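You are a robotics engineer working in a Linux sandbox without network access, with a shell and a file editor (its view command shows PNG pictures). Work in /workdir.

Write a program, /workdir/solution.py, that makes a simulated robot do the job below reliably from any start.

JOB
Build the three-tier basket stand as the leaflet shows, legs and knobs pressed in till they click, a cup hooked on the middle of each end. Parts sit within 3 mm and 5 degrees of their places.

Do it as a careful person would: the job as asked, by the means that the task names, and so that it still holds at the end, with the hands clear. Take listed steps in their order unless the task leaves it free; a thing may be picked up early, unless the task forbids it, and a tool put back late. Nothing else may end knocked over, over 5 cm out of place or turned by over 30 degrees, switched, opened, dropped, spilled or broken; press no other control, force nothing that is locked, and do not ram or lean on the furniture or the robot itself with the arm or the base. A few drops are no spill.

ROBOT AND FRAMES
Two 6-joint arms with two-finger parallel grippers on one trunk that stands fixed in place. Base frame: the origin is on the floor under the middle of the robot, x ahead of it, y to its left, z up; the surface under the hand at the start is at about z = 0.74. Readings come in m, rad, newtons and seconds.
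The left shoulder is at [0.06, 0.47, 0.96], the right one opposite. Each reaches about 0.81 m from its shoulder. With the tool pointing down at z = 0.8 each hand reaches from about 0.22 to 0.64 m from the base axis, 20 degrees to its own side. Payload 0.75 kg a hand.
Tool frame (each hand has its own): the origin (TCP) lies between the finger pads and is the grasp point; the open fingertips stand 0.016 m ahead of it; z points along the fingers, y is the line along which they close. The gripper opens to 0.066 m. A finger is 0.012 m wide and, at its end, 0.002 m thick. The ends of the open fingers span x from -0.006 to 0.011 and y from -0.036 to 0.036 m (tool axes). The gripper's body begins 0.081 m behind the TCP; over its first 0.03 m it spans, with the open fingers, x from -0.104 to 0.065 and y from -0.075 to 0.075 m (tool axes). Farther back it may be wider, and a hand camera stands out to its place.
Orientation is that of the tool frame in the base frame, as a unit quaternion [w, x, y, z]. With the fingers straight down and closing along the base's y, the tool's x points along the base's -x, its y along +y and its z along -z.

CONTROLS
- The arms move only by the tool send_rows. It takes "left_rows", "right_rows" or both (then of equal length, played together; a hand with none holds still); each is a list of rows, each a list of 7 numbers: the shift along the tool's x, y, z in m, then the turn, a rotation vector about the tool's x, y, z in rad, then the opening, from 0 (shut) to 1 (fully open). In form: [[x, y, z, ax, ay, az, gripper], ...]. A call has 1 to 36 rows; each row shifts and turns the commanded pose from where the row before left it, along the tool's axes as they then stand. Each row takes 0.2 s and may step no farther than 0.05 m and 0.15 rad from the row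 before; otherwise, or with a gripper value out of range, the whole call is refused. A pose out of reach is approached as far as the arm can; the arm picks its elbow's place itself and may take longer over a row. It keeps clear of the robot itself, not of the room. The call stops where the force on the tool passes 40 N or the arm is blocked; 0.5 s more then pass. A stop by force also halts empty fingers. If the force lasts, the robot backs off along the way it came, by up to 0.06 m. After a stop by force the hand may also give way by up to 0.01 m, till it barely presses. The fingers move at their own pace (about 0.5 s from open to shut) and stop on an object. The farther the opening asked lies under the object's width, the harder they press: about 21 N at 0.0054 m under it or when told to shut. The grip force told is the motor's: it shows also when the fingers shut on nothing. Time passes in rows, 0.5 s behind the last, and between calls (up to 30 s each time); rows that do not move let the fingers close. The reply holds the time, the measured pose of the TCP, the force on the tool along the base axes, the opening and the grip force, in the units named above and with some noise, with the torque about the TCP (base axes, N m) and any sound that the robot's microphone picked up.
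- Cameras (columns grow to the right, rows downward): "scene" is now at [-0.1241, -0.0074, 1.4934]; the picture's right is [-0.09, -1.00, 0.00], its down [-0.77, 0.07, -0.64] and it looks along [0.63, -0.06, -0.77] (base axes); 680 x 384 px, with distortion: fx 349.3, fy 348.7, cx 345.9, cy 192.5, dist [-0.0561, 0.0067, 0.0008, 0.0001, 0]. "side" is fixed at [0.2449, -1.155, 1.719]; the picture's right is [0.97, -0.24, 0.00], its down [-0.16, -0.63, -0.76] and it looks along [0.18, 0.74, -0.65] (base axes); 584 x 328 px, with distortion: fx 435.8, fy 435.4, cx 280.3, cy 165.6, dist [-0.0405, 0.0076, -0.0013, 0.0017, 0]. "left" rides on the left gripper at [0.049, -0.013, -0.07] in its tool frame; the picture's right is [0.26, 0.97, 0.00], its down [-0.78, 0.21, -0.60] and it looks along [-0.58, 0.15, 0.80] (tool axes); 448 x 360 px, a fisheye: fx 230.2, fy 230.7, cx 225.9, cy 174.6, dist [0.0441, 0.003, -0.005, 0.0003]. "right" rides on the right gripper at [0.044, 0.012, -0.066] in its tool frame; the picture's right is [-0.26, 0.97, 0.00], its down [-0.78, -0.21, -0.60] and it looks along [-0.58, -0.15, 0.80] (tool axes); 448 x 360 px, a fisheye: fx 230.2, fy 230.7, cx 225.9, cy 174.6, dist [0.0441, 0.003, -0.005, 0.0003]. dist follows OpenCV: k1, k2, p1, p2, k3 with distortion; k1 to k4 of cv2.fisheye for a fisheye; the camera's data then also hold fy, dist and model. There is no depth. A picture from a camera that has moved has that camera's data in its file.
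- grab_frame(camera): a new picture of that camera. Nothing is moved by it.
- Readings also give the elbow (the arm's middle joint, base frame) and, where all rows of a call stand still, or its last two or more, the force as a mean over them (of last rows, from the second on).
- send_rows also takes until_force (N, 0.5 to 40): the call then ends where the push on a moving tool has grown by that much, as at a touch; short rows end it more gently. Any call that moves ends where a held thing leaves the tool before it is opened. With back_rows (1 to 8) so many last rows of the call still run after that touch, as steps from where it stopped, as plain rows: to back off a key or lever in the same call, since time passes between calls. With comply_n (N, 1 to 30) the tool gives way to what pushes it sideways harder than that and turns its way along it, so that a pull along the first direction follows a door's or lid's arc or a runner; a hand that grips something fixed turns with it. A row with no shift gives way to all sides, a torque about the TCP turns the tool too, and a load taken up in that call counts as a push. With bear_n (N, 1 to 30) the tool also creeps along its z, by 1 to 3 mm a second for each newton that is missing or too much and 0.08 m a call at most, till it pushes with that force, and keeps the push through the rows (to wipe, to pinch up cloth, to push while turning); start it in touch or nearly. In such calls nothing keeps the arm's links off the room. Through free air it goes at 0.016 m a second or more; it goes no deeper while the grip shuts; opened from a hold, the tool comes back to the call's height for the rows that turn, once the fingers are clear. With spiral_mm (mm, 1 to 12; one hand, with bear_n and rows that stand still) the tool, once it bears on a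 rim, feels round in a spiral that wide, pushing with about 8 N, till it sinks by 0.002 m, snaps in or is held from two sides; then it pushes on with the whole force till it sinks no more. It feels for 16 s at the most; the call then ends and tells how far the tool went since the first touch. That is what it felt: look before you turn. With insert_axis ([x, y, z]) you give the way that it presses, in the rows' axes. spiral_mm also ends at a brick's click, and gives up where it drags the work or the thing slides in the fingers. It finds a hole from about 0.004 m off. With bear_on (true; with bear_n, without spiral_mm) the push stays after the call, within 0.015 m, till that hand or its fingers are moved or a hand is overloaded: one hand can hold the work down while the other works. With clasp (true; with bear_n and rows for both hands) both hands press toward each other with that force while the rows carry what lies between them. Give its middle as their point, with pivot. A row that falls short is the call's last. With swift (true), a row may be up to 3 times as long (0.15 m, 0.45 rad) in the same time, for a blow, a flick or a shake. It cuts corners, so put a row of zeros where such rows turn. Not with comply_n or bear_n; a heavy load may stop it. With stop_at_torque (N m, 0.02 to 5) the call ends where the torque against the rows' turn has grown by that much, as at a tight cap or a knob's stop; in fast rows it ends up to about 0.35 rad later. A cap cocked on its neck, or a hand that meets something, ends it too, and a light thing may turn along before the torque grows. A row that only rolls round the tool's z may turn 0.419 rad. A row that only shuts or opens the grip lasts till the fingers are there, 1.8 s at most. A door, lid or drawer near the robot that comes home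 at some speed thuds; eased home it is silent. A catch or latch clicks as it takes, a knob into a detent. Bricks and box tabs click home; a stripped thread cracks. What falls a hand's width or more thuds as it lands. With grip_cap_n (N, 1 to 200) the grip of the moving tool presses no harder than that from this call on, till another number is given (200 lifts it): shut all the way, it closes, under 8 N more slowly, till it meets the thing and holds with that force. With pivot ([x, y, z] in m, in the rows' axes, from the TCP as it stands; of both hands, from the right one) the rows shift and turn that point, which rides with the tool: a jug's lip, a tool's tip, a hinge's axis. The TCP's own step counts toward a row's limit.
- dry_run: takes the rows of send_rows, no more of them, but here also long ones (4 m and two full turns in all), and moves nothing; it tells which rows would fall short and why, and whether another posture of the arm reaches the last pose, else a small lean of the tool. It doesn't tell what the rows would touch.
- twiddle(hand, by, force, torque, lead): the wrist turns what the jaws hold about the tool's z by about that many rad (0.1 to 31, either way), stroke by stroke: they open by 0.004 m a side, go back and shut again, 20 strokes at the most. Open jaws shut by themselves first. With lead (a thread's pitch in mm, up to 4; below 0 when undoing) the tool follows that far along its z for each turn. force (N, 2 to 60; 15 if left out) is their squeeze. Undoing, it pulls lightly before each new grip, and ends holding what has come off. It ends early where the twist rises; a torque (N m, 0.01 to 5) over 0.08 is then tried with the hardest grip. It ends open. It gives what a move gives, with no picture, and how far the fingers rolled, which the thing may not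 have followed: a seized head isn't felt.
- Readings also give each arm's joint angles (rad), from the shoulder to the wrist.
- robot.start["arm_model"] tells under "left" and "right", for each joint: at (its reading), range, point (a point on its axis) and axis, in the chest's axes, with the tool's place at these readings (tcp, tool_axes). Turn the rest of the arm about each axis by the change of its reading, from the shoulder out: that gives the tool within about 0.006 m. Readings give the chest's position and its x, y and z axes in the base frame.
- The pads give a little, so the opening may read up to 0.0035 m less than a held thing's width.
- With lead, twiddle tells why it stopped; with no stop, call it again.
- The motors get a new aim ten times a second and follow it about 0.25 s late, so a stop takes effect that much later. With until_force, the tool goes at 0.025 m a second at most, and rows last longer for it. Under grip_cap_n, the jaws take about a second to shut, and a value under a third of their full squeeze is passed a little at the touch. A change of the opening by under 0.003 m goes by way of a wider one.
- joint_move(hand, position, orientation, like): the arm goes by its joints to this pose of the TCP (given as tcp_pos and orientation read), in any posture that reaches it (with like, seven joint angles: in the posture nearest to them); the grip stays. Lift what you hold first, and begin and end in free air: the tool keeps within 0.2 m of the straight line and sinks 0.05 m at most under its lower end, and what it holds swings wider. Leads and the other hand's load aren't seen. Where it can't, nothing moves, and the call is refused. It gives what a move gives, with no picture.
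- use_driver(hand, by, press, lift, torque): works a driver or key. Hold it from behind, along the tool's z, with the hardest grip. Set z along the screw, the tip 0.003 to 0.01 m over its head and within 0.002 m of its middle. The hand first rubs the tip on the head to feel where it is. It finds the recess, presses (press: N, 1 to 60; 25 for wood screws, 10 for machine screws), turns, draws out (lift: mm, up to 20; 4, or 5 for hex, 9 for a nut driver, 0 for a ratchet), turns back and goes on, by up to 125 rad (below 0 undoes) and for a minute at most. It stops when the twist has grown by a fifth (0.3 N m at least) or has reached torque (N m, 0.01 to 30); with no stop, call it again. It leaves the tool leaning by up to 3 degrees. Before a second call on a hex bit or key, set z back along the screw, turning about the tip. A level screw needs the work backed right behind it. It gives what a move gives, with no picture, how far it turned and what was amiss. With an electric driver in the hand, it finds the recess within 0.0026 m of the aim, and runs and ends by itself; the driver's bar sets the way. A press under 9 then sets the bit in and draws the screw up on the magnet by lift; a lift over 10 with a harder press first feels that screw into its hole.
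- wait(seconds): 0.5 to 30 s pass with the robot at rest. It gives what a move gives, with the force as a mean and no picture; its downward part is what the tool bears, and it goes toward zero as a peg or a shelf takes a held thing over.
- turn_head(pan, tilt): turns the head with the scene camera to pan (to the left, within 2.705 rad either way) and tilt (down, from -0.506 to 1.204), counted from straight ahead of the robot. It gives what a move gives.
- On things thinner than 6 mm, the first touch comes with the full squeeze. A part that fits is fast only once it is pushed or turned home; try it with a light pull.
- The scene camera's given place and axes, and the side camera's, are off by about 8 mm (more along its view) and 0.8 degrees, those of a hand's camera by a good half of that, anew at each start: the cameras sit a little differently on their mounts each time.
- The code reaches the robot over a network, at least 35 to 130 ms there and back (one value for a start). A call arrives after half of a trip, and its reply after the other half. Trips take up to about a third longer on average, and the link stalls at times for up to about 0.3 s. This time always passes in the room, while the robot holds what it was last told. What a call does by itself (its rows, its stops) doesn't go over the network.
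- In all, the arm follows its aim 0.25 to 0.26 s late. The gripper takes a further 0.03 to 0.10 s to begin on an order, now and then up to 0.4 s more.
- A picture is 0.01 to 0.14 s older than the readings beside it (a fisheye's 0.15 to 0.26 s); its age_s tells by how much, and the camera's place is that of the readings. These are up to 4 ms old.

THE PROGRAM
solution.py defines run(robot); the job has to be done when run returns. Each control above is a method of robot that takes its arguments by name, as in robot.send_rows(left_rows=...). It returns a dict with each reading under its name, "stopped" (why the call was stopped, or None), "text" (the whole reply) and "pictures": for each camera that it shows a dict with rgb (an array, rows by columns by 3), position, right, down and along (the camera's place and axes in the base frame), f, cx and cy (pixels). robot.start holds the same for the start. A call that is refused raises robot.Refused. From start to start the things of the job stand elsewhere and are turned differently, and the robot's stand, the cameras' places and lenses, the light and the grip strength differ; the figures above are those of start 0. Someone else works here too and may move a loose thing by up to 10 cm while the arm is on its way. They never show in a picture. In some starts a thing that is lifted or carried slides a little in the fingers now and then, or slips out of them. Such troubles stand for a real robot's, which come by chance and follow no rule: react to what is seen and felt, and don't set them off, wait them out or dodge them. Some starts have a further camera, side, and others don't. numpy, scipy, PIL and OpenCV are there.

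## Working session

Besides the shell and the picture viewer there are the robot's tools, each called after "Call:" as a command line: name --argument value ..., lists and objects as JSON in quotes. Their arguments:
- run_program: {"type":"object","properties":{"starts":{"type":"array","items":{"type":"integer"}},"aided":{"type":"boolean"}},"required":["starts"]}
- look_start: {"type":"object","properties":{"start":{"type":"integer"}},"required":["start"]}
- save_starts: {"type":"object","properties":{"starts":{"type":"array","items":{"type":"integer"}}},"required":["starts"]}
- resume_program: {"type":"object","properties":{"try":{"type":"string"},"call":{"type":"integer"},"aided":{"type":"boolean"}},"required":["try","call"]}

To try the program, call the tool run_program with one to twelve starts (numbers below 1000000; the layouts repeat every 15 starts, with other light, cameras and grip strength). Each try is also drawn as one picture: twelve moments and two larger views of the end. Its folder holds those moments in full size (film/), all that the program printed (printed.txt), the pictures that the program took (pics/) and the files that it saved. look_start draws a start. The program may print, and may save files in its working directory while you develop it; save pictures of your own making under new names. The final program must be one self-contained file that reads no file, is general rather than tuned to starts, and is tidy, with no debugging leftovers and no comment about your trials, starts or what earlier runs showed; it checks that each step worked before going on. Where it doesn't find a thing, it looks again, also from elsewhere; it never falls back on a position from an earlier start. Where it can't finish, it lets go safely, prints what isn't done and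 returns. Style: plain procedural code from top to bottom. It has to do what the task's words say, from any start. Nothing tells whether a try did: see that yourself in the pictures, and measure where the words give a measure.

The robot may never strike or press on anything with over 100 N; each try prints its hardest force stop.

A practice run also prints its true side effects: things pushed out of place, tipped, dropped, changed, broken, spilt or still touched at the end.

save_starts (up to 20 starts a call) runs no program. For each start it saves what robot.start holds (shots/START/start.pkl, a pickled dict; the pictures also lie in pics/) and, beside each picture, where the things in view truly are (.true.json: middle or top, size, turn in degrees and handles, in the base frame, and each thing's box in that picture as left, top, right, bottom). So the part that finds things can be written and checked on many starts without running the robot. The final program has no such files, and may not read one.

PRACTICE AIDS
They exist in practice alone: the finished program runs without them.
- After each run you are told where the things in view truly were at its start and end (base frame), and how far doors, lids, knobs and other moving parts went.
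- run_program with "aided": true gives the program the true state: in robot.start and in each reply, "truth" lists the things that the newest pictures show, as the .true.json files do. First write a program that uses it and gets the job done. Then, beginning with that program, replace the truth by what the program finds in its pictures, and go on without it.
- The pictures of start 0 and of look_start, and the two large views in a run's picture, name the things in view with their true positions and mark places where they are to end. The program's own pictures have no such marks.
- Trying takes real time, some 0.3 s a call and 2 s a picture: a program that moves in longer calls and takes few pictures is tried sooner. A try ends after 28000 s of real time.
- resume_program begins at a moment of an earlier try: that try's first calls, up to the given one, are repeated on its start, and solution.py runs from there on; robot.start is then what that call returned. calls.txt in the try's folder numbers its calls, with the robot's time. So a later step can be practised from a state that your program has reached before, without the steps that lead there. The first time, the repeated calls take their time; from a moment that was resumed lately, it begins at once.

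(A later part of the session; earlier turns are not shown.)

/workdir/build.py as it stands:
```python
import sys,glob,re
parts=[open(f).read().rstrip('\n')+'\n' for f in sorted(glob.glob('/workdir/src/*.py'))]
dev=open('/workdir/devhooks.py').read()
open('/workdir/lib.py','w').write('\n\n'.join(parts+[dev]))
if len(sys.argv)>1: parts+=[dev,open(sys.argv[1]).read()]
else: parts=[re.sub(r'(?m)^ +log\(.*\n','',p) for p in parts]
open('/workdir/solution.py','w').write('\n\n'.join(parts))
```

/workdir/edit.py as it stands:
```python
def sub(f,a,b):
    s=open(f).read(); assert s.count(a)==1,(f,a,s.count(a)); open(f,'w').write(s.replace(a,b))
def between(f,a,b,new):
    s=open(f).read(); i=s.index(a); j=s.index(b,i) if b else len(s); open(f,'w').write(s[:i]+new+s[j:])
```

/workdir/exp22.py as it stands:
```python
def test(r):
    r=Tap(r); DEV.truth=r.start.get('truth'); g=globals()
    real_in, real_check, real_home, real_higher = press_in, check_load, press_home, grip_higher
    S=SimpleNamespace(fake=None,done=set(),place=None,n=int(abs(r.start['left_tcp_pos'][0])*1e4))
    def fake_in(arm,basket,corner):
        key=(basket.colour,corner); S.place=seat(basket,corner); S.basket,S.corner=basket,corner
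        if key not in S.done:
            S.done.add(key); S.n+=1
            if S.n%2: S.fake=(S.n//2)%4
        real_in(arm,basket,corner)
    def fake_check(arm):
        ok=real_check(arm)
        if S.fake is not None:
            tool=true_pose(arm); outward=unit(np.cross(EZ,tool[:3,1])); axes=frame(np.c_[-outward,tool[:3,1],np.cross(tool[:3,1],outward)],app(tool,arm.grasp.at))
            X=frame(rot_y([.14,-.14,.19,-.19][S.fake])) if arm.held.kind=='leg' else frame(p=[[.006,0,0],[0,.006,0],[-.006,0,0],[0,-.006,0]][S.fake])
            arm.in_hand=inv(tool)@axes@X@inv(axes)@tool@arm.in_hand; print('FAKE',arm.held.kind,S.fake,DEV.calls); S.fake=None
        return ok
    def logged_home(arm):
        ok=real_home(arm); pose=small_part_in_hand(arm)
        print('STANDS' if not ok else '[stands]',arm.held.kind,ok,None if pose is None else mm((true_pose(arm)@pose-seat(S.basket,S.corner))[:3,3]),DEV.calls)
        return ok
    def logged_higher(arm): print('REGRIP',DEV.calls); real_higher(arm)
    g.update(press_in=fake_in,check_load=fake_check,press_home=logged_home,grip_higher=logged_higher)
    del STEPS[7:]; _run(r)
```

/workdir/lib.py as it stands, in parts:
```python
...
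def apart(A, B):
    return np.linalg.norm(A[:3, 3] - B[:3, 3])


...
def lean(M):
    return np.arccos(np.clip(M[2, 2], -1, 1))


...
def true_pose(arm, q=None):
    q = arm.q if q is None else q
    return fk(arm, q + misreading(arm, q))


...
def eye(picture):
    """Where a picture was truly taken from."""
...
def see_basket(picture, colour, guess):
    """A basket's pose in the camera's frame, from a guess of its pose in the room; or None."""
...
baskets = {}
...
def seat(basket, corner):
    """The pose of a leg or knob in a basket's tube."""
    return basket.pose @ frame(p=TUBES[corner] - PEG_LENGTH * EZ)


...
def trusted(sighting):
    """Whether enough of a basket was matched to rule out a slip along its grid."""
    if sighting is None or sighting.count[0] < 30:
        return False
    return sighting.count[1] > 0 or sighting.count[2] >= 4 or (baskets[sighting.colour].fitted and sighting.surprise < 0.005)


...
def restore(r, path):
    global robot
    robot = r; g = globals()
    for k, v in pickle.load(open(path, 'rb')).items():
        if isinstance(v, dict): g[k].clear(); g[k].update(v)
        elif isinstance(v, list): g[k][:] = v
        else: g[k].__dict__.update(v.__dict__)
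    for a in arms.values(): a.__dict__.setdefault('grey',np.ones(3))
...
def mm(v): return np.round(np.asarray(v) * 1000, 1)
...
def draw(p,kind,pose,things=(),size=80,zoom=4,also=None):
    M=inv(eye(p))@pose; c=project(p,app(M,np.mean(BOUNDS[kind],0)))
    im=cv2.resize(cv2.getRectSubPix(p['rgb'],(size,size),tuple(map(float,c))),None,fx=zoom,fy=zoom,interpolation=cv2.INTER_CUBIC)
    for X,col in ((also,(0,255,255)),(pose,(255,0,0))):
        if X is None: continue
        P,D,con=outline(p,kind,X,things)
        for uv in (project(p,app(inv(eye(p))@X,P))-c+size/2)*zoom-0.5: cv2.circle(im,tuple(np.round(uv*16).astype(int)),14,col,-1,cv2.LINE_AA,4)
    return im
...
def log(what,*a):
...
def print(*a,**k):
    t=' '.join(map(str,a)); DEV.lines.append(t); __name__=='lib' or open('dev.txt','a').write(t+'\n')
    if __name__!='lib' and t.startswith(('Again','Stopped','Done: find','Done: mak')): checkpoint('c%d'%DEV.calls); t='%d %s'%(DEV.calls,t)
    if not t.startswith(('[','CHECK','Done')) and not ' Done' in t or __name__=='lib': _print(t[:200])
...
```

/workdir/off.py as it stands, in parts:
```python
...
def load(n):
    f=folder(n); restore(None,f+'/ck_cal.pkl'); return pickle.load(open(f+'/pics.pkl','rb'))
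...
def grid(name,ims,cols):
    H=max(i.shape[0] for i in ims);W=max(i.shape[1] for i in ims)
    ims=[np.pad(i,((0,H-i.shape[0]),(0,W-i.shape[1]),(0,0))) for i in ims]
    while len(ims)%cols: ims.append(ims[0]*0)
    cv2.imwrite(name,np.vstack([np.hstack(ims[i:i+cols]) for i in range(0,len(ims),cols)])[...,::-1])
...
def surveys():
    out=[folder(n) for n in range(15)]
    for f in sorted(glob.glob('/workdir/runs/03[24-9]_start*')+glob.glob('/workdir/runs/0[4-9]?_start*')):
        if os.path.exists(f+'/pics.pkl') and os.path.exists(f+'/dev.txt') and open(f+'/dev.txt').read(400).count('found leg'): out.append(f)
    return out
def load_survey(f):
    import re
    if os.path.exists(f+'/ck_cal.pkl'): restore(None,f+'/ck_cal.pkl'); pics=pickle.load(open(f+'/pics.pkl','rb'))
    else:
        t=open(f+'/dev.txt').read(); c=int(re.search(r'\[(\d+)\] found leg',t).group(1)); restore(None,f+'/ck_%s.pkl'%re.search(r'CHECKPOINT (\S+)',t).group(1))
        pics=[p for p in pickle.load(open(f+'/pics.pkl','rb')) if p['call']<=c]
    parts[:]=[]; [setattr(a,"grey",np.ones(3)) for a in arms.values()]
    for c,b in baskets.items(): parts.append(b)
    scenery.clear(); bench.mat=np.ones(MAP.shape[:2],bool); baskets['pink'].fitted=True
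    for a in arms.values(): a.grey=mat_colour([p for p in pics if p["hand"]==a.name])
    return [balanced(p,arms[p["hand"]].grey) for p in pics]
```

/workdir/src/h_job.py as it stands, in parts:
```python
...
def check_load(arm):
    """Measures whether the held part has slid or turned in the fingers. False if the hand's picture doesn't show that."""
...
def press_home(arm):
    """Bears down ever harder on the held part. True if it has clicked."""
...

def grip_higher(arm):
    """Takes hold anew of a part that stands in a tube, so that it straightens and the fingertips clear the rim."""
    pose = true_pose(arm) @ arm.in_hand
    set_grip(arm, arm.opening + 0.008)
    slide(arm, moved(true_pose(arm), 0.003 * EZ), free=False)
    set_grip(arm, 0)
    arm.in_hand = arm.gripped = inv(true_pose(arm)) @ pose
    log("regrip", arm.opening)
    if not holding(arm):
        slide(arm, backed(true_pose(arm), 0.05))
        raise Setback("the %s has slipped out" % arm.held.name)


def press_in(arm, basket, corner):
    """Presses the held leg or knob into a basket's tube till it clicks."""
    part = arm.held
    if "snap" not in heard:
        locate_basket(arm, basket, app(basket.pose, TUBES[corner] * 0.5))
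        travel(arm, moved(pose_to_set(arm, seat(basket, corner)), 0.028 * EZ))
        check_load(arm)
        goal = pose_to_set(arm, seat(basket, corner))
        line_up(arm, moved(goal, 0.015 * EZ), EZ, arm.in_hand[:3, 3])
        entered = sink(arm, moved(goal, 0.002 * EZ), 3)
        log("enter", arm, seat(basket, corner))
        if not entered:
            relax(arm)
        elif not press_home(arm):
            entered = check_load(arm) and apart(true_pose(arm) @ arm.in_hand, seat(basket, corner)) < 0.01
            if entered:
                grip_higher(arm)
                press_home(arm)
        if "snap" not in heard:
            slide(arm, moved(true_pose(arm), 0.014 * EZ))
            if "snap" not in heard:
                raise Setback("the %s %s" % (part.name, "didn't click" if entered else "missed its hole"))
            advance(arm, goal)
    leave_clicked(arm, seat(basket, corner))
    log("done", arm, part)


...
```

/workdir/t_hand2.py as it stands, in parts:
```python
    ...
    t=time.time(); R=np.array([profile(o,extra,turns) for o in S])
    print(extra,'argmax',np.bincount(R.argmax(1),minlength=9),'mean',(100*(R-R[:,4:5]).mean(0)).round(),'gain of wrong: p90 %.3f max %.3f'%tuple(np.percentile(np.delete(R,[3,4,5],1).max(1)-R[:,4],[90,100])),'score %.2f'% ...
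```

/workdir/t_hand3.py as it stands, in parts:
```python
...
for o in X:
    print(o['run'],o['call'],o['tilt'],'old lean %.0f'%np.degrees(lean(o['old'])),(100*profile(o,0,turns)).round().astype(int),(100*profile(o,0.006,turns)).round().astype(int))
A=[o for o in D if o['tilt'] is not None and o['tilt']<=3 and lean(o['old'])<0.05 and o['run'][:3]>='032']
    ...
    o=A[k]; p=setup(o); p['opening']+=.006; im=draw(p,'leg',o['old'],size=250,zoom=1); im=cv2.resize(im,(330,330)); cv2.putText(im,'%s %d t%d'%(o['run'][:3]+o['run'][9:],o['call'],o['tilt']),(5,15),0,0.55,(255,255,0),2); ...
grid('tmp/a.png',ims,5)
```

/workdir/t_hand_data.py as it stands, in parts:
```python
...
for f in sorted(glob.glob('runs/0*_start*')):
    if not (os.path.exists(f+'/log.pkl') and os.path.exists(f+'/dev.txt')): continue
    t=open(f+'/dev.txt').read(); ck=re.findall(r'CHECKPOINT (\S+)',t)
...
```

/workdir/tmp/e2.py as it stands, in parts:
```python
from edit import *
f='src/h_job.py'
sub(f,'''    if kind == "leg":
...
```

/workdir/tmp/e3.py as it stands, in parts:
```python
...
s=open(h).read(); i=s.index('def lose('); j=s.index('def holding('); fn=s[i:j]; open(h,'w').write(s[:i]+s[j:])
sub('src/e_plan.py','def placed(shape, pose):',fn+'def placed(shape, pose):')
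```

Call:
run_program --starts '[147,148,150,153,154,155]' --aided true

```text
start 147: the program ran to its end; ended at 1029 s after 623 calls; force stops 0; side effects: none; picture: runs/072_start147/film.png
truly, at the start (base frame, m): yellow tier basket middle [0.408, 0.111, 0.766], turned -170.0 degrees; green tier basket middle [0.434, -0.406, 0.766], turned 82.0 degrees; hook-on cup middle [0.583, -0.502, 0.769], turned -85.0 degrees; hook-on cup middle [0.594, 0.251, 0.771], turned -140.0 degrees; push-in leg middle [0.565, 0.035, 0.793], turned -90.0 degrees; push-in leg middle [0.565, 0.082, 0.793], turned -90.0 degrees; push-in leg middle [0.565, 0.129, 0.793], turned -90.0 degrees; push-in leg middle [0.565, 0.176, 0.793], turned -90.0 degrees; push-in leg middle [0.565, -0.255, 0.793], turned -90.0 degrees; push-in leg middle [0.565, -0.302, 0.793], turned -90.0 degrees; push-in leg middle [0.565, -0.349, 0.793], turned -90.0 degrees; push-in leg middle [0.565, -0.396, 0.793], turned -90.0 degrees; corner knob middle [0.397, -0.185, 0.764], turned -163.0 degrees; corner knob middle [0.39, -0.266, 0.764], turned 129.0 degrees; corner knob middle [0.444, -0.246, 0.764], turned -91.0 degrees; corner knob middle [0.392, -0.099, 0.764], turned 98.0 degrees
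truly, at the end (base frame, m): yellow tier basket middle [0.493, -0.115, 0.862], turned -90.0 degrees; green tier basket middle [0.493, -0.116, 0.957], turned 90.0 degrees; hook-on cup middle [0.583, -0.504, 0.768], turned -89.0 degrees; hook-on cup middle [0.594, 0.251, 0.771], turned -140.0 degrees; push-in leg middle [0.553, -0.025, 0.815], turned -121.0 degrees; push-in leg middle [0.432, -0.025, 0.815], turned -80.0 degrees; push-in leg middle [0.432, -0.025, 0.91], turned -123.0 degrees; push-in leg middle [0.553, -0.025, 0.91], turned 3.0 degrees; push-in leg middle [0.433, -0.206, 0.815], turned -156.0 degrees; push-in leg middle [0.554, -0.206, 0.815], turned -149.0 degrees; push-in leg middle [0.554, -0.206, 0.91], turned 11.0 degrees; push-in leg middle [0.433, -0.206, 0.91], turned -30.0 degrees; corner knob middle [0.553, -0.025, 0.978], turned -155.0 degrees; corner knob middle [0.433, -0.206, 0.978], turned 10.0 degrees; corner knob middle [0.554, -0.206, 0.978], turned -170.0 degrees; corner knob middle [0.432, -0.025, 0.978], turned 170.0 degrees
FAKE leg 0 87
STANDS leg False [8.2 1.7 2.8] 109
REGRIP 110
FAKE leg 1 163
180 Again, since the leg missed its hole.
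FAKE leg 2 283
299 Again, since the leg missed its hole.
303 Again, since the left hand can't bring the leg there.
FAKE leg 3 390
STANDS leg False [-13.2  15.7   8. ] 403
405 Again, since the leg missed its hole.
FAKE knob 0 501
FAKE knob 1 559
575 Again, since the knob missed its hole.
end call 623 t 1029.1 cpu 100 MB 301

start 148: the program ran to its end; ended at 967 s after 589 calls; force stops 0; side effects: none; picture: runs/072_start148/film.png
truly, at the start (base frame, m): yellow tier basket middle [0.35, 0.224, 0.766], turned 77.0 degrees; green tier basket middle [0.367, -0.376, 0.766], turned 88.0 degrees; hook-on cup middle [0.58, -0.388, 0.768], turned 71.0 degrees; hook-on cup middle [0.334, 0.051, 0.771], turned 79.0 degrees; push-in leg middle [0.515, 0.085, 0.793], turned -90.0 degrees; push-in leg middle [0.515, 0.132, 0.793], turned -90.0 degrees; push-in leg middle [0.515, 0.179, 0.793], turned -90.0 degrees; push-in leg middle [0.515, 0.226, 0.793], turned -90.0 degrees; push-in leg middle [0.515, -0.205, 0.793], turned -90.0 degrees; push-in leg middle [0.515, -0.252, 0.793], turned -90.0 degrees; push-in leg middle [0.515, -0.299, 0.793], turned -90.0 degrees; push-in leg middle [0.515, -0.346, 0.793], turned -90.0 degrees; corner knob middle [0.351, -0.04, 0.764], turned 127.0 degrees; corner knob middle [0.246, -0.226, 0.755], turned 84.0 degrees; corner knob middle [0.25, -0.267, 0.755], turned 85.0 degrees; corner knob middle [0.27, -0.182, 0.764], turned -80.0 degrees
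truly, at the end (base frame, m): yellow tier basket middle [0.442, -0.055, 0.862], turned -93.0 degrees; green tier basket middle [0.442, -0.056, 0.957], turned -93.0 degrees; hook-on cup middle [0.581, -0.388, 0.768], turned 72.0 degrees; hook-on cup middle [0.334, 0.051, 0.771], turned 79.0 degrees; push-in leg middle [0.507, 0.032, 0.815], turned -53.0 degrees; push-in leg middle [0.387, 0.038, 0.815], turned -63.0 degrees; push-in leg middle [0.507, 0.032, 0.91], turned 169.0 degrees; push-in leg middle [0.387, 0.038, 0.91], turned -143.0 degrees; push-in leg middle [0.377, -0.142, 0.815], turned -95.0 degrees; push-in leg middle [0.497, -0.149, 0.815], turned -164.0 degrees; push-in leg middle [0.377, -0.142, 0.91], turned -23.0 degrees; push-in leg middle [0.498, -0.149, 0.91], turned -142.0 degrees; corner knob middle [0.507, 0.032, 0.978], turned 87.0 degrees; corner knob middle [0.377, -0.143, 0.978], turned 51.0 degrees; corner knob middle [0.498, -0.149, 0.978], turned -59.0 degrees; corner knob middle [0.387, 0.038, 0.978], turned -145.0 degrees
FAKE leg 3 86
104 Again, since the leg missed its hole.
FAKE leg 0 170
188 Again, since the leg missed its hole.
FAKE leg 1 284
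284 Again, since the left hand can't bring the leg there.
FAKE leg 2 369
384 Again, since the leg missed its hole.
FAKE knob 3 480
FAKE knob 0 547
end call 589 t 967.1 cpu 94 MB 300

start 150: the program ran to its end; ended at 1029 s after 598 calls; force stops 0; side effects: none; picture: runs/072_start150/film.png
truly, at the start (base frame, m): yellow tier basket middle [0.403, 0.241, 0.766], turned -47.0 degrees; green tier basket middle [0.41, -0.365, 0.766], turned -90.0 degrees; hook-on cup middle [0.509, -0.568, 0.762], turned -168.0 degrees; hook-on cup middle [0.662, 0.276, 0.762], turned -15.0 degrees; push-in leg middle [0.565, 0.035, 0.793], turned -90.0 degrees; push-in leg middle [0.565, 0.082, 0.793], turned -90.0 degrees; push-in leg middle [0.565, 0.129, 0.793], turned -90.0 degrees; push-in leg middle [0.565, 0.176, 0.793], turned -90.0 degrees; push-in leg middle [0.565, -0.255, 0.793], turned -90.0 degrees; push-in leg middle [0.565, -0.302, 0.793], turned -90.0 degrees; push-in leg middle [0.565, -0.349, 0.793], turned -90.0 degrees; push-in leg middle [0.565, -0.396, 0.793], turned -90.0 degrees; corner knob middle [0.597, -0.101, 0.764], turned -158.0 degrees; corner knob middle [0.311, -0.243, 0.764], turned -24.0 degrees; corner knob middle [0.448, 0.022, 0.764], turned -152.0 degrees; corner knob middle [0.401, -0.062, 0.764], turned 9.0 degrees
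truly, at the end (base frame, m): yellow tier basket middle [0.507, -0.116, 0.862], turned -91.0 degrees; green tier basket middle [0.507, -0.116, 0.957], turned 89.0 degrees; hook-on cup middle [0.509, -0.568, 0.762], turned -168.0 degrees; hook-on cup middle [0.662, 0.276, 0.762], turned -15.0 degrees; push-in leg middle [0.569, -0.026, 0.815], turned -125.0 degrees; push-in leg middle [0.448, -0.023, 0.815], turned -85.0 degrees; push-in leg middle [0.448, -0.024, 0.91], turned -102.0 degrees; push-in leg middle [0.569, -0.026, 0.91], turned -41.0 degrees; push-in leg middle [0.565, -0.207, 0.815], turned -10.0 degrees; push-in leg middle [0.444, -0.204, 0.815], turned -141.0 degrees; push-in leg middle [0.444, -0.205, 0.91], turned -29.0 degrees; push-in leg middle [0.565, -0.207, 0.91], turned -101.0 degrees; corner knob middle [0.448, -0.024, 0.978], turned -139.0 degrees; corner knob middle [0.444, -0.205, 0.978], turned 64.0 degrees; corner knob middle [0.569, -0.027, 0.978], turned -93.0 degrees; corner knob middle [0.565, -0.208, 0.978], turned 48.0 degrees
FAKE leg 1 139
155 Again, since the leg missed its hole.
FAKE leg 2 224
FAKE leg 3 321
336 Again, since the leg missed its hole.
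FAKE leg 0 400
FAKE knob 1 498
FAKE knob 2 561
580 Again, since the knob missed its hole.
end call 598 t 1028.8 cpu 90 MB 301

start 153: the program ran to its end; ended at 1405 s after 791 calls; force stops 0; side effects: none; picture: runs/072_start153/film.png
truly, at the start (base frame, m): yellow tier basket middle [0.418, 0.218, 0.766], turned 81.0 degrees; green tier basket middle [0.41, -0.353, 0.766], turned 139.0 degrees; hook-on cup middle [0.615, -0.459, 0.762], turned -48.0 degrees; hook-on cup middle [0.675, 0.354, 0.762], turned -82.0 degrees; push-in leg middle [0.565, 0.085, 0.793], turned -90.0 degrees; push-in leg middle [0.565, 0.132, 0.793], turned -90.0 degrees; push-in leg middle [0.565, 0.179, 0.793], turned -90.0 degrees; push-in leg middle [0.565, 0.226, 0.793], turned -90.0 degrees; push-in leg middle [0.565, -0.205, 0.793], turned -90.0 degrees; push-in leg middle [0.565, -0.252, 0.793], turned -90.0 degrees; push-in leg middle [0.565, -0.299, 0.793], turned -90.0 degrees; push-in leg middle [0.565, -0.346, 0.793], turned -90.0 degrees; corner knob middle [0.299, 0.166, 0.755], turned 67.0 degrees; corner knob middle [0.331, 0.066, 0.764], turned -176.0 degrees; corner knob middle [0.3, 0.117, 0.755], turned -5.0 degrees; corner knob middle [0.608, -0.057, 0.764], turned -64.0 degrees
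truly, at the end (base frame, m): yellow tier basket middle [0.492, -0.075, 0.862], turned 92.0 degrees; green tier basket middle [0.492, -0.075, 0.957], turned 92.0 degrees; hook-on cup middle [0.615, -0.459, 0.762], turned -48.0 degrees; hook-on cup middle [0.675, 0.354, 0.762], turned -82.0 degrees; push-in leg middle [0.549, 0.017, 0.815], turned -128.0 degrees; push-in leg middle [0.428, 0.013, 0.815], turned -170.0 degrees; push-in leg middle [0.428, 0.013, 0.91], turned -98.0 degrees; push-in leg middle [0.549, 0.017, 0.91], turned -80.0 degrees; push-in leg middle [0.434, -0.168, 0.815], turned -109.0 degrees; push-in leg middle [0.555, -0.164, 0.815], turned -98.0 degrees; push-in leg middle [0.555, -0.164, 0.91], turned 13.0 degrees; push-in leg middle [0.434, -0.168, 0.91], turned -125.0 degrees; corner knob middle [0.55, 0.017, 0.978], turned 170.0 degrees; corner knob middle [0.434, -0.168, 0.978], turned 104.0 degrees; corner knob middle [0.429, 0.013, 0.978], turned 37.0 degrees; corner knob middle [0.555, -0.164, 0.978], turned -102.0 degrees
FAKE leg 2 140
STANDS leg False [  1.6   3.8 -21.4] 156
158 Again, since the leg missed its hole.
FAKE leg 3 226
STANDS leg False [-4.   7.8  4.3] 242
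REGRIP 243
247 Again, since the leg has slipped out.
FAKE leg 0 419
FAKE leg 1 483
500 Again, since the leg missed its hole.
STANDS leg False [-6.8 -6.2  4.1] 520
REGRIP 521
525 Again, since the leg has slipped out.
FAKE knob 2 691
FAKE knob 3 752
771 Again, since the knob missed its hole.
end call 791 t 1404.7 cpu 191 MB 302

start 154: the program ran to its end; ended at 1538 s after 817 calls; force stops 0; side effects: none; picture: runs/072_start154/film.png
truly, at the start (base frame, m): yellow tier basket middle [0.36, 0.095, 0.766], turned -90.0 degrees; green tier basket middle [0.308, -0.488, 0.766], turned -90.0 degrees; hook-on cup middle [0.542, -0.593, 0.762], turned 23.0 degrees; hook-on cup middle [0.517, 0.209, 0.771], turned -67.0 degrees; push-in leg middle [0.515, -0.015, 0.793], turned -90.0 degrees; push-in leg middle [0.515, 0.032, 0.793], turned -90.0 degrees; push-in leg middle [0.515, 0.079, 0.793], turned -90.0 degrees; push-in leg middle [0.515, 0.126, 0.793], turned -90.0 degrees; push-in leg middle [0.515, -0.305, 0.793], turned -90.0 degrees; push-in leg middle [0.515, -0.352, 0.793], turned -90.0 degrees; push-in leg middle [0.515, -0.399, 0.793], turned -90.0 degrees; push-in leg middle [0.515, -0.446, 0.793], turned -90.0 degrees; corner knob middle [0.46, 0.067, 0.764], turned -117.0 degrees; corner knob middle [0.263, -0.114, 0.764], turned 16.0 degrees; corner knob middle [0.467, -0.384, 0.764], turned 4.0 degrees; corner knob middle [0.336, -0.125, 0.764], turned -16.0 degrees
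truly, at the end (base frame, m): yellow tier basket middle [0.434, -0.164, 0.862], turned -98.0 degrees; green tier basket middle [0.434, -0.163, 0.957], turned 82.0 degrees; hook-on cup middle [0.542, -0.593, 0.762], turned 23.0 degrees; hook-on cup middle [0.517, 0.209, 0.771], turned -67.0 degrees; push-in leg middle [0.388, -0.065, 0.815], turned 168.0 degrees; push-in leg middle [0.507, -0.082, 0.815], turned -126.0 degrees; push-in leg middle [0.507, -0.082, 0.91], turned -167.0 degrees; push-in leg middle [0.387, -0.065, 0.91], turned -138.0 degrees; push-in leg middle [0.482, -0.261, 0.815], turned -17.0 degrees; push-in leg middle [0.362, -0.244, 0.815], turned -138.0 degrees; push-in leg middle [0.481, -0.262, 0.91], turned -158.0 degrees; push-in leg middle [0.362, -0.245, 0.91], turned 124.0 degrees; corner knob middle [0.507, -0.082, 0.978], turned -176.0 degrees; corner knob middle [0.361, -0.244, 0.978], turned 97.0 degrees; corner knob middle [0.481, -0.261, 0.978], turned 55.0 degrees; corner knob middle [0.387, -0.065, 0.978], turned 36.0 degrees
FAKE leg 3 116
STANDS leg False [-7.  -3.8  4.1] 137
REGRIP 138
142 Again, since the leg has slipped out.
226 Again, since the leg isn't where it was.
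FAKE leg 0 295
295 Again, since the right hand can't bring the leg there.
FAKE leg 1 440
STANDS leg False [-3.  -6.   3.6] 457
REGRIP 458
462 Again, since the leg has slipped out.
FAKE leg 2 552
552 Again, since the right hand can't bring the leg there.
FAKE knob 3 696
714 Again, since the knob missed its hole.
FAKE knob 0 797
end call 817 t 1538.3 cpu 278 MB 301

start 155: the program ran to its end; ended at 1022 s after 608 calls; force stops 0; side effects: none; picture: runs/072_start155/film.png
truly, at the start (base frame, m): yellow tier basket middle [0.396, 0.298, 0.766], turned 118.0 degrees; green tier basket middle [0.41, -0.265, 0.766], turned -90.0 degrees; hook-on cup middle [0.52, -0.4, 0.77], turned -167.0 degrees; hook-on cup middle [0.638, 0.363, 0.767], turned -77.0 degrees; push-in leg middle [0.565, 0.135, 0.793], turned -90.0 degrees; push-in leg middle [0.565, 0.182, 0.793], turned -90.0 degrees; push-in leg middle [0.565, 0.229, 0.793], turned -90.0 degrees; push-in leg middle [0.565, 0.276, 0.793], turned -90.0 degrees; push-in leg middle [0.565, -0.155, 0.793], turned -90.0 degrees; push-in leg middle [0.565, -0.202, 0.793], turned -90.0 degrees; push-in leg middle [0.565, -0.249, 0.793], turned -90.0 degrees; push-in leg middle [0.565, -0.296, 0.793], turned -90.0 degrees; corner knob middle [0.298, -0.229, 0.755], turned 8.0 degrees; corner knob middle [0.29, 0.13, 0.755], turned 24.0 degrees; corner knob middle [0.522, 0.131, 0.764], turned -115.0 degrees; corner knob middle [0.51, -0.142, 0.764], turned 161.0 degrees
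truly, at the end (base frame, m): yellow tier basket middle [0.501, -0.019, 0.862], turned 91.0 degrees; green tier basket middle [0.501, -0.019, 0.957], turned 91.0 degrees; hook-on cup middle [0.52, -0.402, 0.769], turned -169.0 degrees; hook-on cup middle [0.639, 0.364, 0.767], turned -78.0 degrees; push-in leg middle [0.559, 0.073, 0.815], turned -161.0 degrees; push-in leg middle [0.438, 0.07, 0.815], turned -62.0 degrees; push-in leg middle [0.438, 0.07, 0.91], turned -119.0 degrees; push-in leg middle [0.559, 0.073, 0.91], turned -69.0 degrees; push-in leg middle [0.563, -0.108, 0.815], turned -17.0 degrees; push-in leg middle [0.442, -0.111, 0.815], turned -128.0 degrees; push-in leg middle [0.563, -0.108, 0.91], turned -26.0 degrees; push-in leg middle [0.442, -0.111, 0.91], turned -56.0 degrees; corner knob middle [0.443, -0.111, 0.978], turned -28.0 degrees; corner knob middle [0.438, 0.07, 0.978], turned 65.0 degrees; corner knob middle [0.559, 0.073, 0.978], turned -51.0 degrees; corner knob middle [0.564, -0.108, 0.978], turned 101.0 degrees
FAKE leg 2 122
STANDS leg False [11.9 -4.8  2.8] 140
142 Again, since the leg missed its hole.
FAKE leg 3 204
STANDS leg False [-9.5  9.9  4.3] 223
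225 Again, since the leg missed its hole.
FAKE leg 0 326
STANDS leg False [10.7  3.7  4.7] 345
347 Again, since the leg missed its hole.
FAKE leg 1 407
422 Again, since the leg missed its hole.
FAKE knob 2 524
FAKE knob 3 584
end call 608 t 1022.1 cpu 93 MB 300
```

```bash
cd /workdir && for f in $(grep -l regrip runs/0[345]*/dev.txt); do grep -B5 -A3 "regrip" $f | grep -v "^--" | grep "enter\|regrip\|done\|Again\|HEARD" | tr '\n' ' ' | cut -c1-260 | sed "s|^|${f:5:13} |"; echo; done; cat > t_st.py <<'E'
from off import *
import re
ims=[]
for f in sorted(glob.glob('runs/072_start*')):
    t=open(f+'/dev.txt').read(); logs=pickle.load(open(f+'/log.pkl','rb')); cks=[(int(c),n) for n,c in re.findall(r'CHECKPOINT (\S+) call (\d+)',t)]
    for m in re.finditer(r'(?m)^(\[stands\]|STANDS) (\w+) (\w+) (None|\[.*\]) (\d+)',t):
        call=int(m.group(5)); e=[e for e in logs if e['call']==call and e['what']=='load'][0]
        restore(None,f+'/ck_%s.pkl'%[n for c,n in cks if c>=call][0]); p=dict(e['pic'])
        z=e['pose'][2,3]; col='pink' if z<.83 else 'yellow' if z<.92 else 'green'; b=baskets[col]
        c=min(range(4),key=lambda c:apart(seat(b,c),e['pose'])); s=see_basket(p,col,b.pose)
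        txt='no sighting'
        if s is not None:
            B=SimpleNamespace(pose=eye(p)@s.pose); txt='%s %s %s'%(s.count,trusted(s),mm(e['pose'][:3,3]-seat(B,c)[:3,3]))
        bad=m.group(3)=='False'
        if bad or s is None or not trusted(s) or apart(e['pose'],seat(B,c))>.003: print(f[-3:],call,m.group(2),m.group(3),m.group(4),'score %.2f'%e['score'],'lean %.0f'%np.degrees(lean(e['pose'])),txt)
        if bad:
            im=draw(p,'leg',e['pose'],size=250,zoom=1); im=cv2.resize(im,(330,330)); cv2.putText(im,'%s %d'%(f[-3:],call),(5,15),0,0.55,(255,255,0),2); ims.append(im)
grid('tmp/a.png',ims,5)
E
python3 t_st.py; grep -h "stands\]" runs/072*/dev.txt | wc -l
```

```text
046_start31/d [46] enter [0.  0.2 4. ] F[-1.3  2.   0.1] set() [53] send_rows HEARD snap STOPPED None [53] regrip 0.0 [56] done knob 

050_start54/d [435] enter [ 0.9 -0.   2.5] F[5.6 5.1 2.8] set() [442] regrip 0.0182 [445] send_rows HEARD snap STOPPED None 

050_start60/d [425] enter [0.2 0.4 2.3] F[ 1.1 -1.7  2.7] set() [432] regrip 0.0182 [434] send_rows HEARD snap STOPPED None 

053_start80/d [424] enter [0.5 0.2 4.6] F[-1.  -0.6  2.5] set() [431] regrip 0.018 [432] send_rows HEARD snap STOPPED None 

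055_start90/d [467] enter [0.7 0.2 4.4] F[-2.   1.2  0.1] set() [474] regrip 0.0182 [476] send_rows HEARD snap STOPPED None 

055_start98/d [175] enter [-0.1 -0.6  2.9] F[ 1.9 -3.1  2.8] set() [182] regrip 0.0144 [184] send_rows HEARD snap STOPPED None 

056_start101/ [256] enter [-0.8  0.9  2.8] F[-2.   0.5  0.9] set() [263] regrip 0.0 

056_start104/ [644] enter [ 1.  -0.4  3.9] F[1.1 0.7 4.1] set() [651] regrip 0.0184 [652] send_rows HEARD snap STOPPED None 

056_start106/ [333] enter [-0.9  1.4 -0.7] F[8.3 3.3 0.1] set() [340] regrip 0.0 

056_start107/ [297] enter [ -8.1   9.3 -16.6] F[-6.1  8.  20.1] set() [304] regrip 0.0154 [477] enter [-3.7 -5.  -4.9] F[1.9 1.4 3.9] set() [484] regrip 0.0 

147 109 leg False [8.2 1.7 2.8] score 0.70 lean 8 [37, 0, 6] True [1.2 0.2 2.5]
147 115 leg True [10.   2.6  3.3] score 0.45 lean 8 [37, 0, 6] True [3.2 0.9 3.1]
147 144 leg True [0.2 0.8 2.1] score 0.53 lean 0 [7, 0, 7] False [2.4 1.4 0.4]
147 227 leg True [ 0.8 -1.4  1.7] score 0.73 lean 0 no sighting
147 342 leg True [-0.8 -0.6  2.2] score 0.72 lean 0 no sighting
147 403 leg False [-13.2  15.7   8. ] score 0.67 lean 25 no sighting
147 418 leg True [-0.1  0.7  1.8] score 0.65 lean 1 [26, 0, 6] False [-0.2 -0.6  1.7]
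147 446 leg True [ 0.3 -0.2  2.6] score 0.75 lean 0 [17, 0, 0] False [ 1.  -0.4  2.1]
147 512 knob True [-9.6 -0.3  1.2] score 0.31 lean 1 [24, 0, 10] False [-0.7 -0.1  1.8]
147 541 knob True [-2.3  0.1  0.8] score 0.33 lean 0 [21, 0, 11] False [-0.3  0.1  1. ]
148 202 leg True [-0.4 -0.8  1.2] score 0.69 lean 0 no sighting
148 230 leg True [0.3 0.2 2.1] score 0.75 lean 0 no sighting
148 321 leg True [ 1.7 -0.2  2.8] score 0.66 lean 0 [64, 0, 5] True [-0.1  0.2  3. ]
148 397 leg True [-1.2  1.3  3.6] score 0.69 lean 2 [20, 0, 0] False [0.1 0.7 1. ]
148 426 leg True [-0.5 -1.1  1.6] score 0.70 lean 0 [18, 0, 0] False [ 0.2 -0.3  0.3]
150 176 leg True [-0.6  0.1  2. ] score 0.59 lean 0 no sighting
150 203 leg True [-0.2  0.7  2.9] score 0.63 lean 0 no sighting
150 241 leg True [ 2.9 -2.3  2.5] score 0.70 lean 1 [14, 0, 0] False [0.8 0.2 0.7]
150 350 leg True [5.7 5.2 3.1] score 0.52 lean 11 [34, 0, 7] True [6.1 5.9 2.3]
150 380 leg True [0.9 0.  2.4] score 0.72 lean 0 [15, 0, 0] False [ 1.5 -0.6  0.6]
150 414 leg True [ 3.   6.5 -2. ] score 0.53 lean 8 [20, 0, 0] False [ 4.3  5.2 -3.4]
150 594 knob True [ 0.  -0.3  2. ] score 0.57 lean 0 [29, 0, 6] False [ 0.1 -0.9  2.7]
153 156 leg False [  1.6   3.8 -21.4] score 0.36 lean 8 [17, 1, 9] False [ 25.2  -0.8 -22.9]
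153 242 leg False [-4.   7.8  4.3] score 0.62 lean 11 no sighting
153 331 leg True [ 0.7 -0.3  0.8] score 0.57 lean 0 no sighting
153 399 leg True [2.4 0.3 2.7] score 0.70 lean 0 [47, 0, 6] True [2.9 1.  1.4]
153 435 leg True [ 4.6 -2.8  2.4] score 0.64 lean 8 [63, 0, 5] True [ 4.  -3.   3.3]
153 464 leg True [-0.3 -0.1  3. ] score 0.70 lean 0 [24, 0, 1] False [ 0.7 -0.3  1.1]
153 520 leg False [-6.8 -6.2  4.1] score 0.75 lean 10 [31, 0, 0] False [ 0.5 -0.5  2.7]
153 608 leg True [ 0.7 -0.6  1.9] score 0.53 lean 1 no sighting
154 137 leg False [-7.  -3.8  4.1] score 0.75 lean 10 [10, 0, 4] False [-0.5 -0.3  2.4]
154 191 leg True [ 0.7 -1.8  2.4] score 0.67 lean 0 [5, 0, 6] False [ 3.   0.2 -0.2]
154 220 leg True [ 1.4 -0.1  1.4] score 0.76 lean 0 no sighting
154 347 leg True [-1.   0.4  1.4] score 0.62 lean 0 [21, 0, 14] False [0.7 0.2 1.5]
154 457 leg False [-3.  -6.   3.6] score 0.70 lean 7 [57, 0, 3] True [ 0.8 -0.1  3.4]
154 502 leg True [ 0.4 -0.   2.4] score 0.68 lean 0 [55, 0, 5] True [-0.2 -0.4  3.1]
154 531 leg True [ 1.5 -1.2  2. ] score 0.70 lean 0 [18, 0, 2] False [-3.8  4.4  9.7]
154 607 leg True [-2.3 -1.2  1.5] score 0.50 lean 0 no sighting
154 675 knob True [2.  0.7 1.4] score 0.35 lean 0 [29, 0, 11] False [0.9 0.1 0.4]
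154 728 knob True [-0.3 -1.3  2.5] score 0.63 lean 0 [56, 0, 0] True [-0.1 -1.1  3.6]
155 140 leg False [11.9 -4.8  2.8] score 0.56 lean 11 [16, 1, 9] False [20.6 -8.5  2.3]
155 185 leg True [-0.1 -0.4  0.5] score 0.76 lean 0 no sighting
155 223 leg False [-9.5  9.9  4.3] score 0.72 lean 12 [11, 0, 8] False [-11.5  13.3   3.4]
155 239 leg True [ 0.2 -0.5  2. ] score 0.73 lean 0 no sighting
155 345 leg False [10.7  3.7  4.7] score 0.69 lean 9 [41, 0, 10] True [2.9 1.5 2.7]
155 387 leg True [ 0.  -0.3  2.6] score 0.75 lean 0 [13, 0, 0] False [1.9 0.2 1. ]
155 442 leg True [-2.4 -1.   1.5] score 0.69 lean 0 [19, 0, 0] False [2.7 2.2 1.2]
72
```

View /workdir/tmp/a.png

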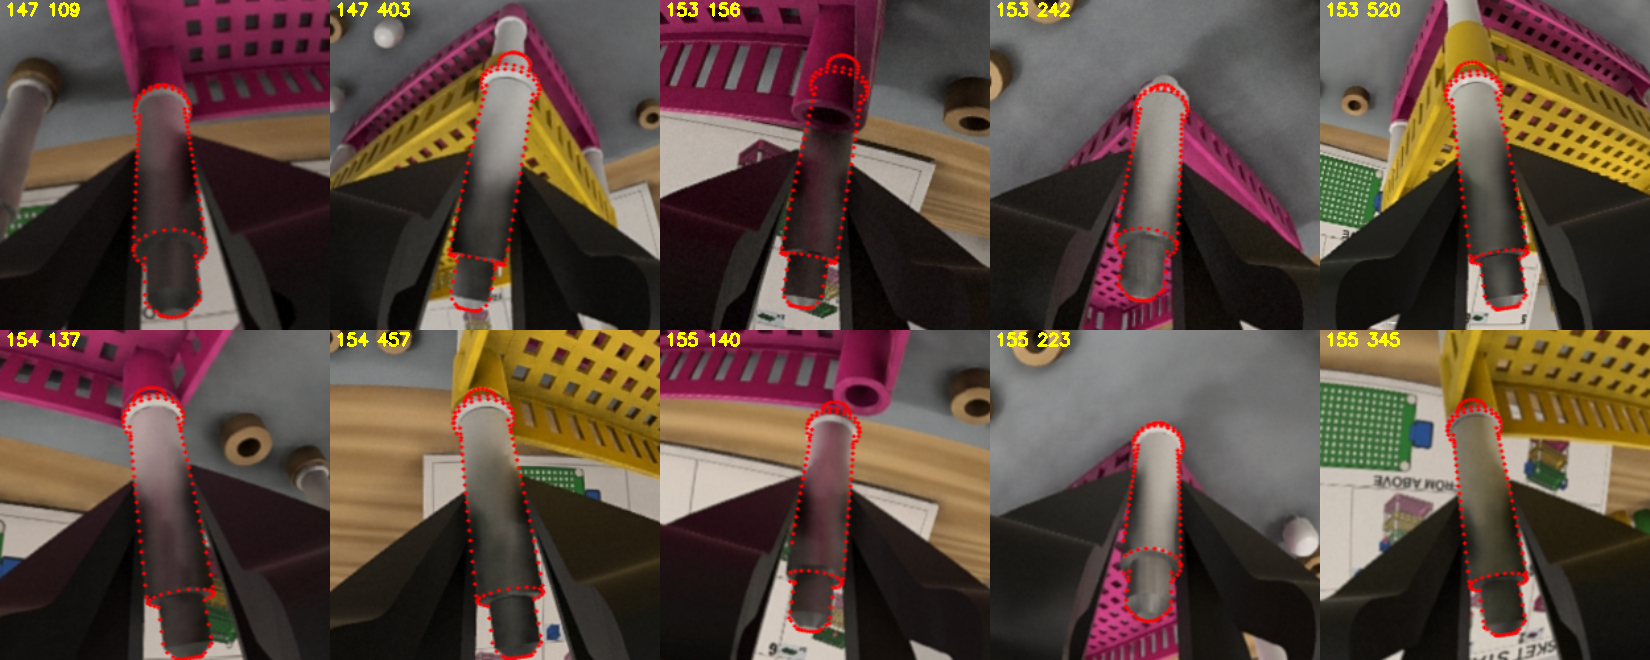

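```bash
cd /workdir && cat > tmp/e3.py <<'E'
from edit import *
f='src/h_job.py'
sub(f,'''        elif not press_home(arm):
            entered = check_load(arm) and apart(true_pose(arm) @ arm.in_hand, seat(basket, corner)) < 0.01
            if entered:
                grip_higher(arm)
                press_home(arm)
''','''        elif not press_home(arm) and (part.kind == "knob" or stands_upright(arm, seat(basket, corner))):
            grip_higher(arm)
            press_home(arm)
''')
sub(f,'''def grip_higher(arm):''','''def stands_upright(arm, place):
    """Whether the hand's picture shows the held leg upright in its tube, so that it stays there when the fingers open."""
    seen = check_load(arm)
    pose = true_pose(arm) @ arm.in_hand
    return seen and lean(pose) < 0.08 and apart(pose, place) < 0.01


def grip_higher(arm):''')
E
PYTHONPATH=. python3 tmp/e3.py && sed -i "s/if S.n%2: S.fake/if S.n%2 and basket.colour!='green': S.fake/; s/del STEPS\[7:\]/del STEPS[5:]/" exp22.py && python3 build.py exp22.py
```

```text
(no output)
```

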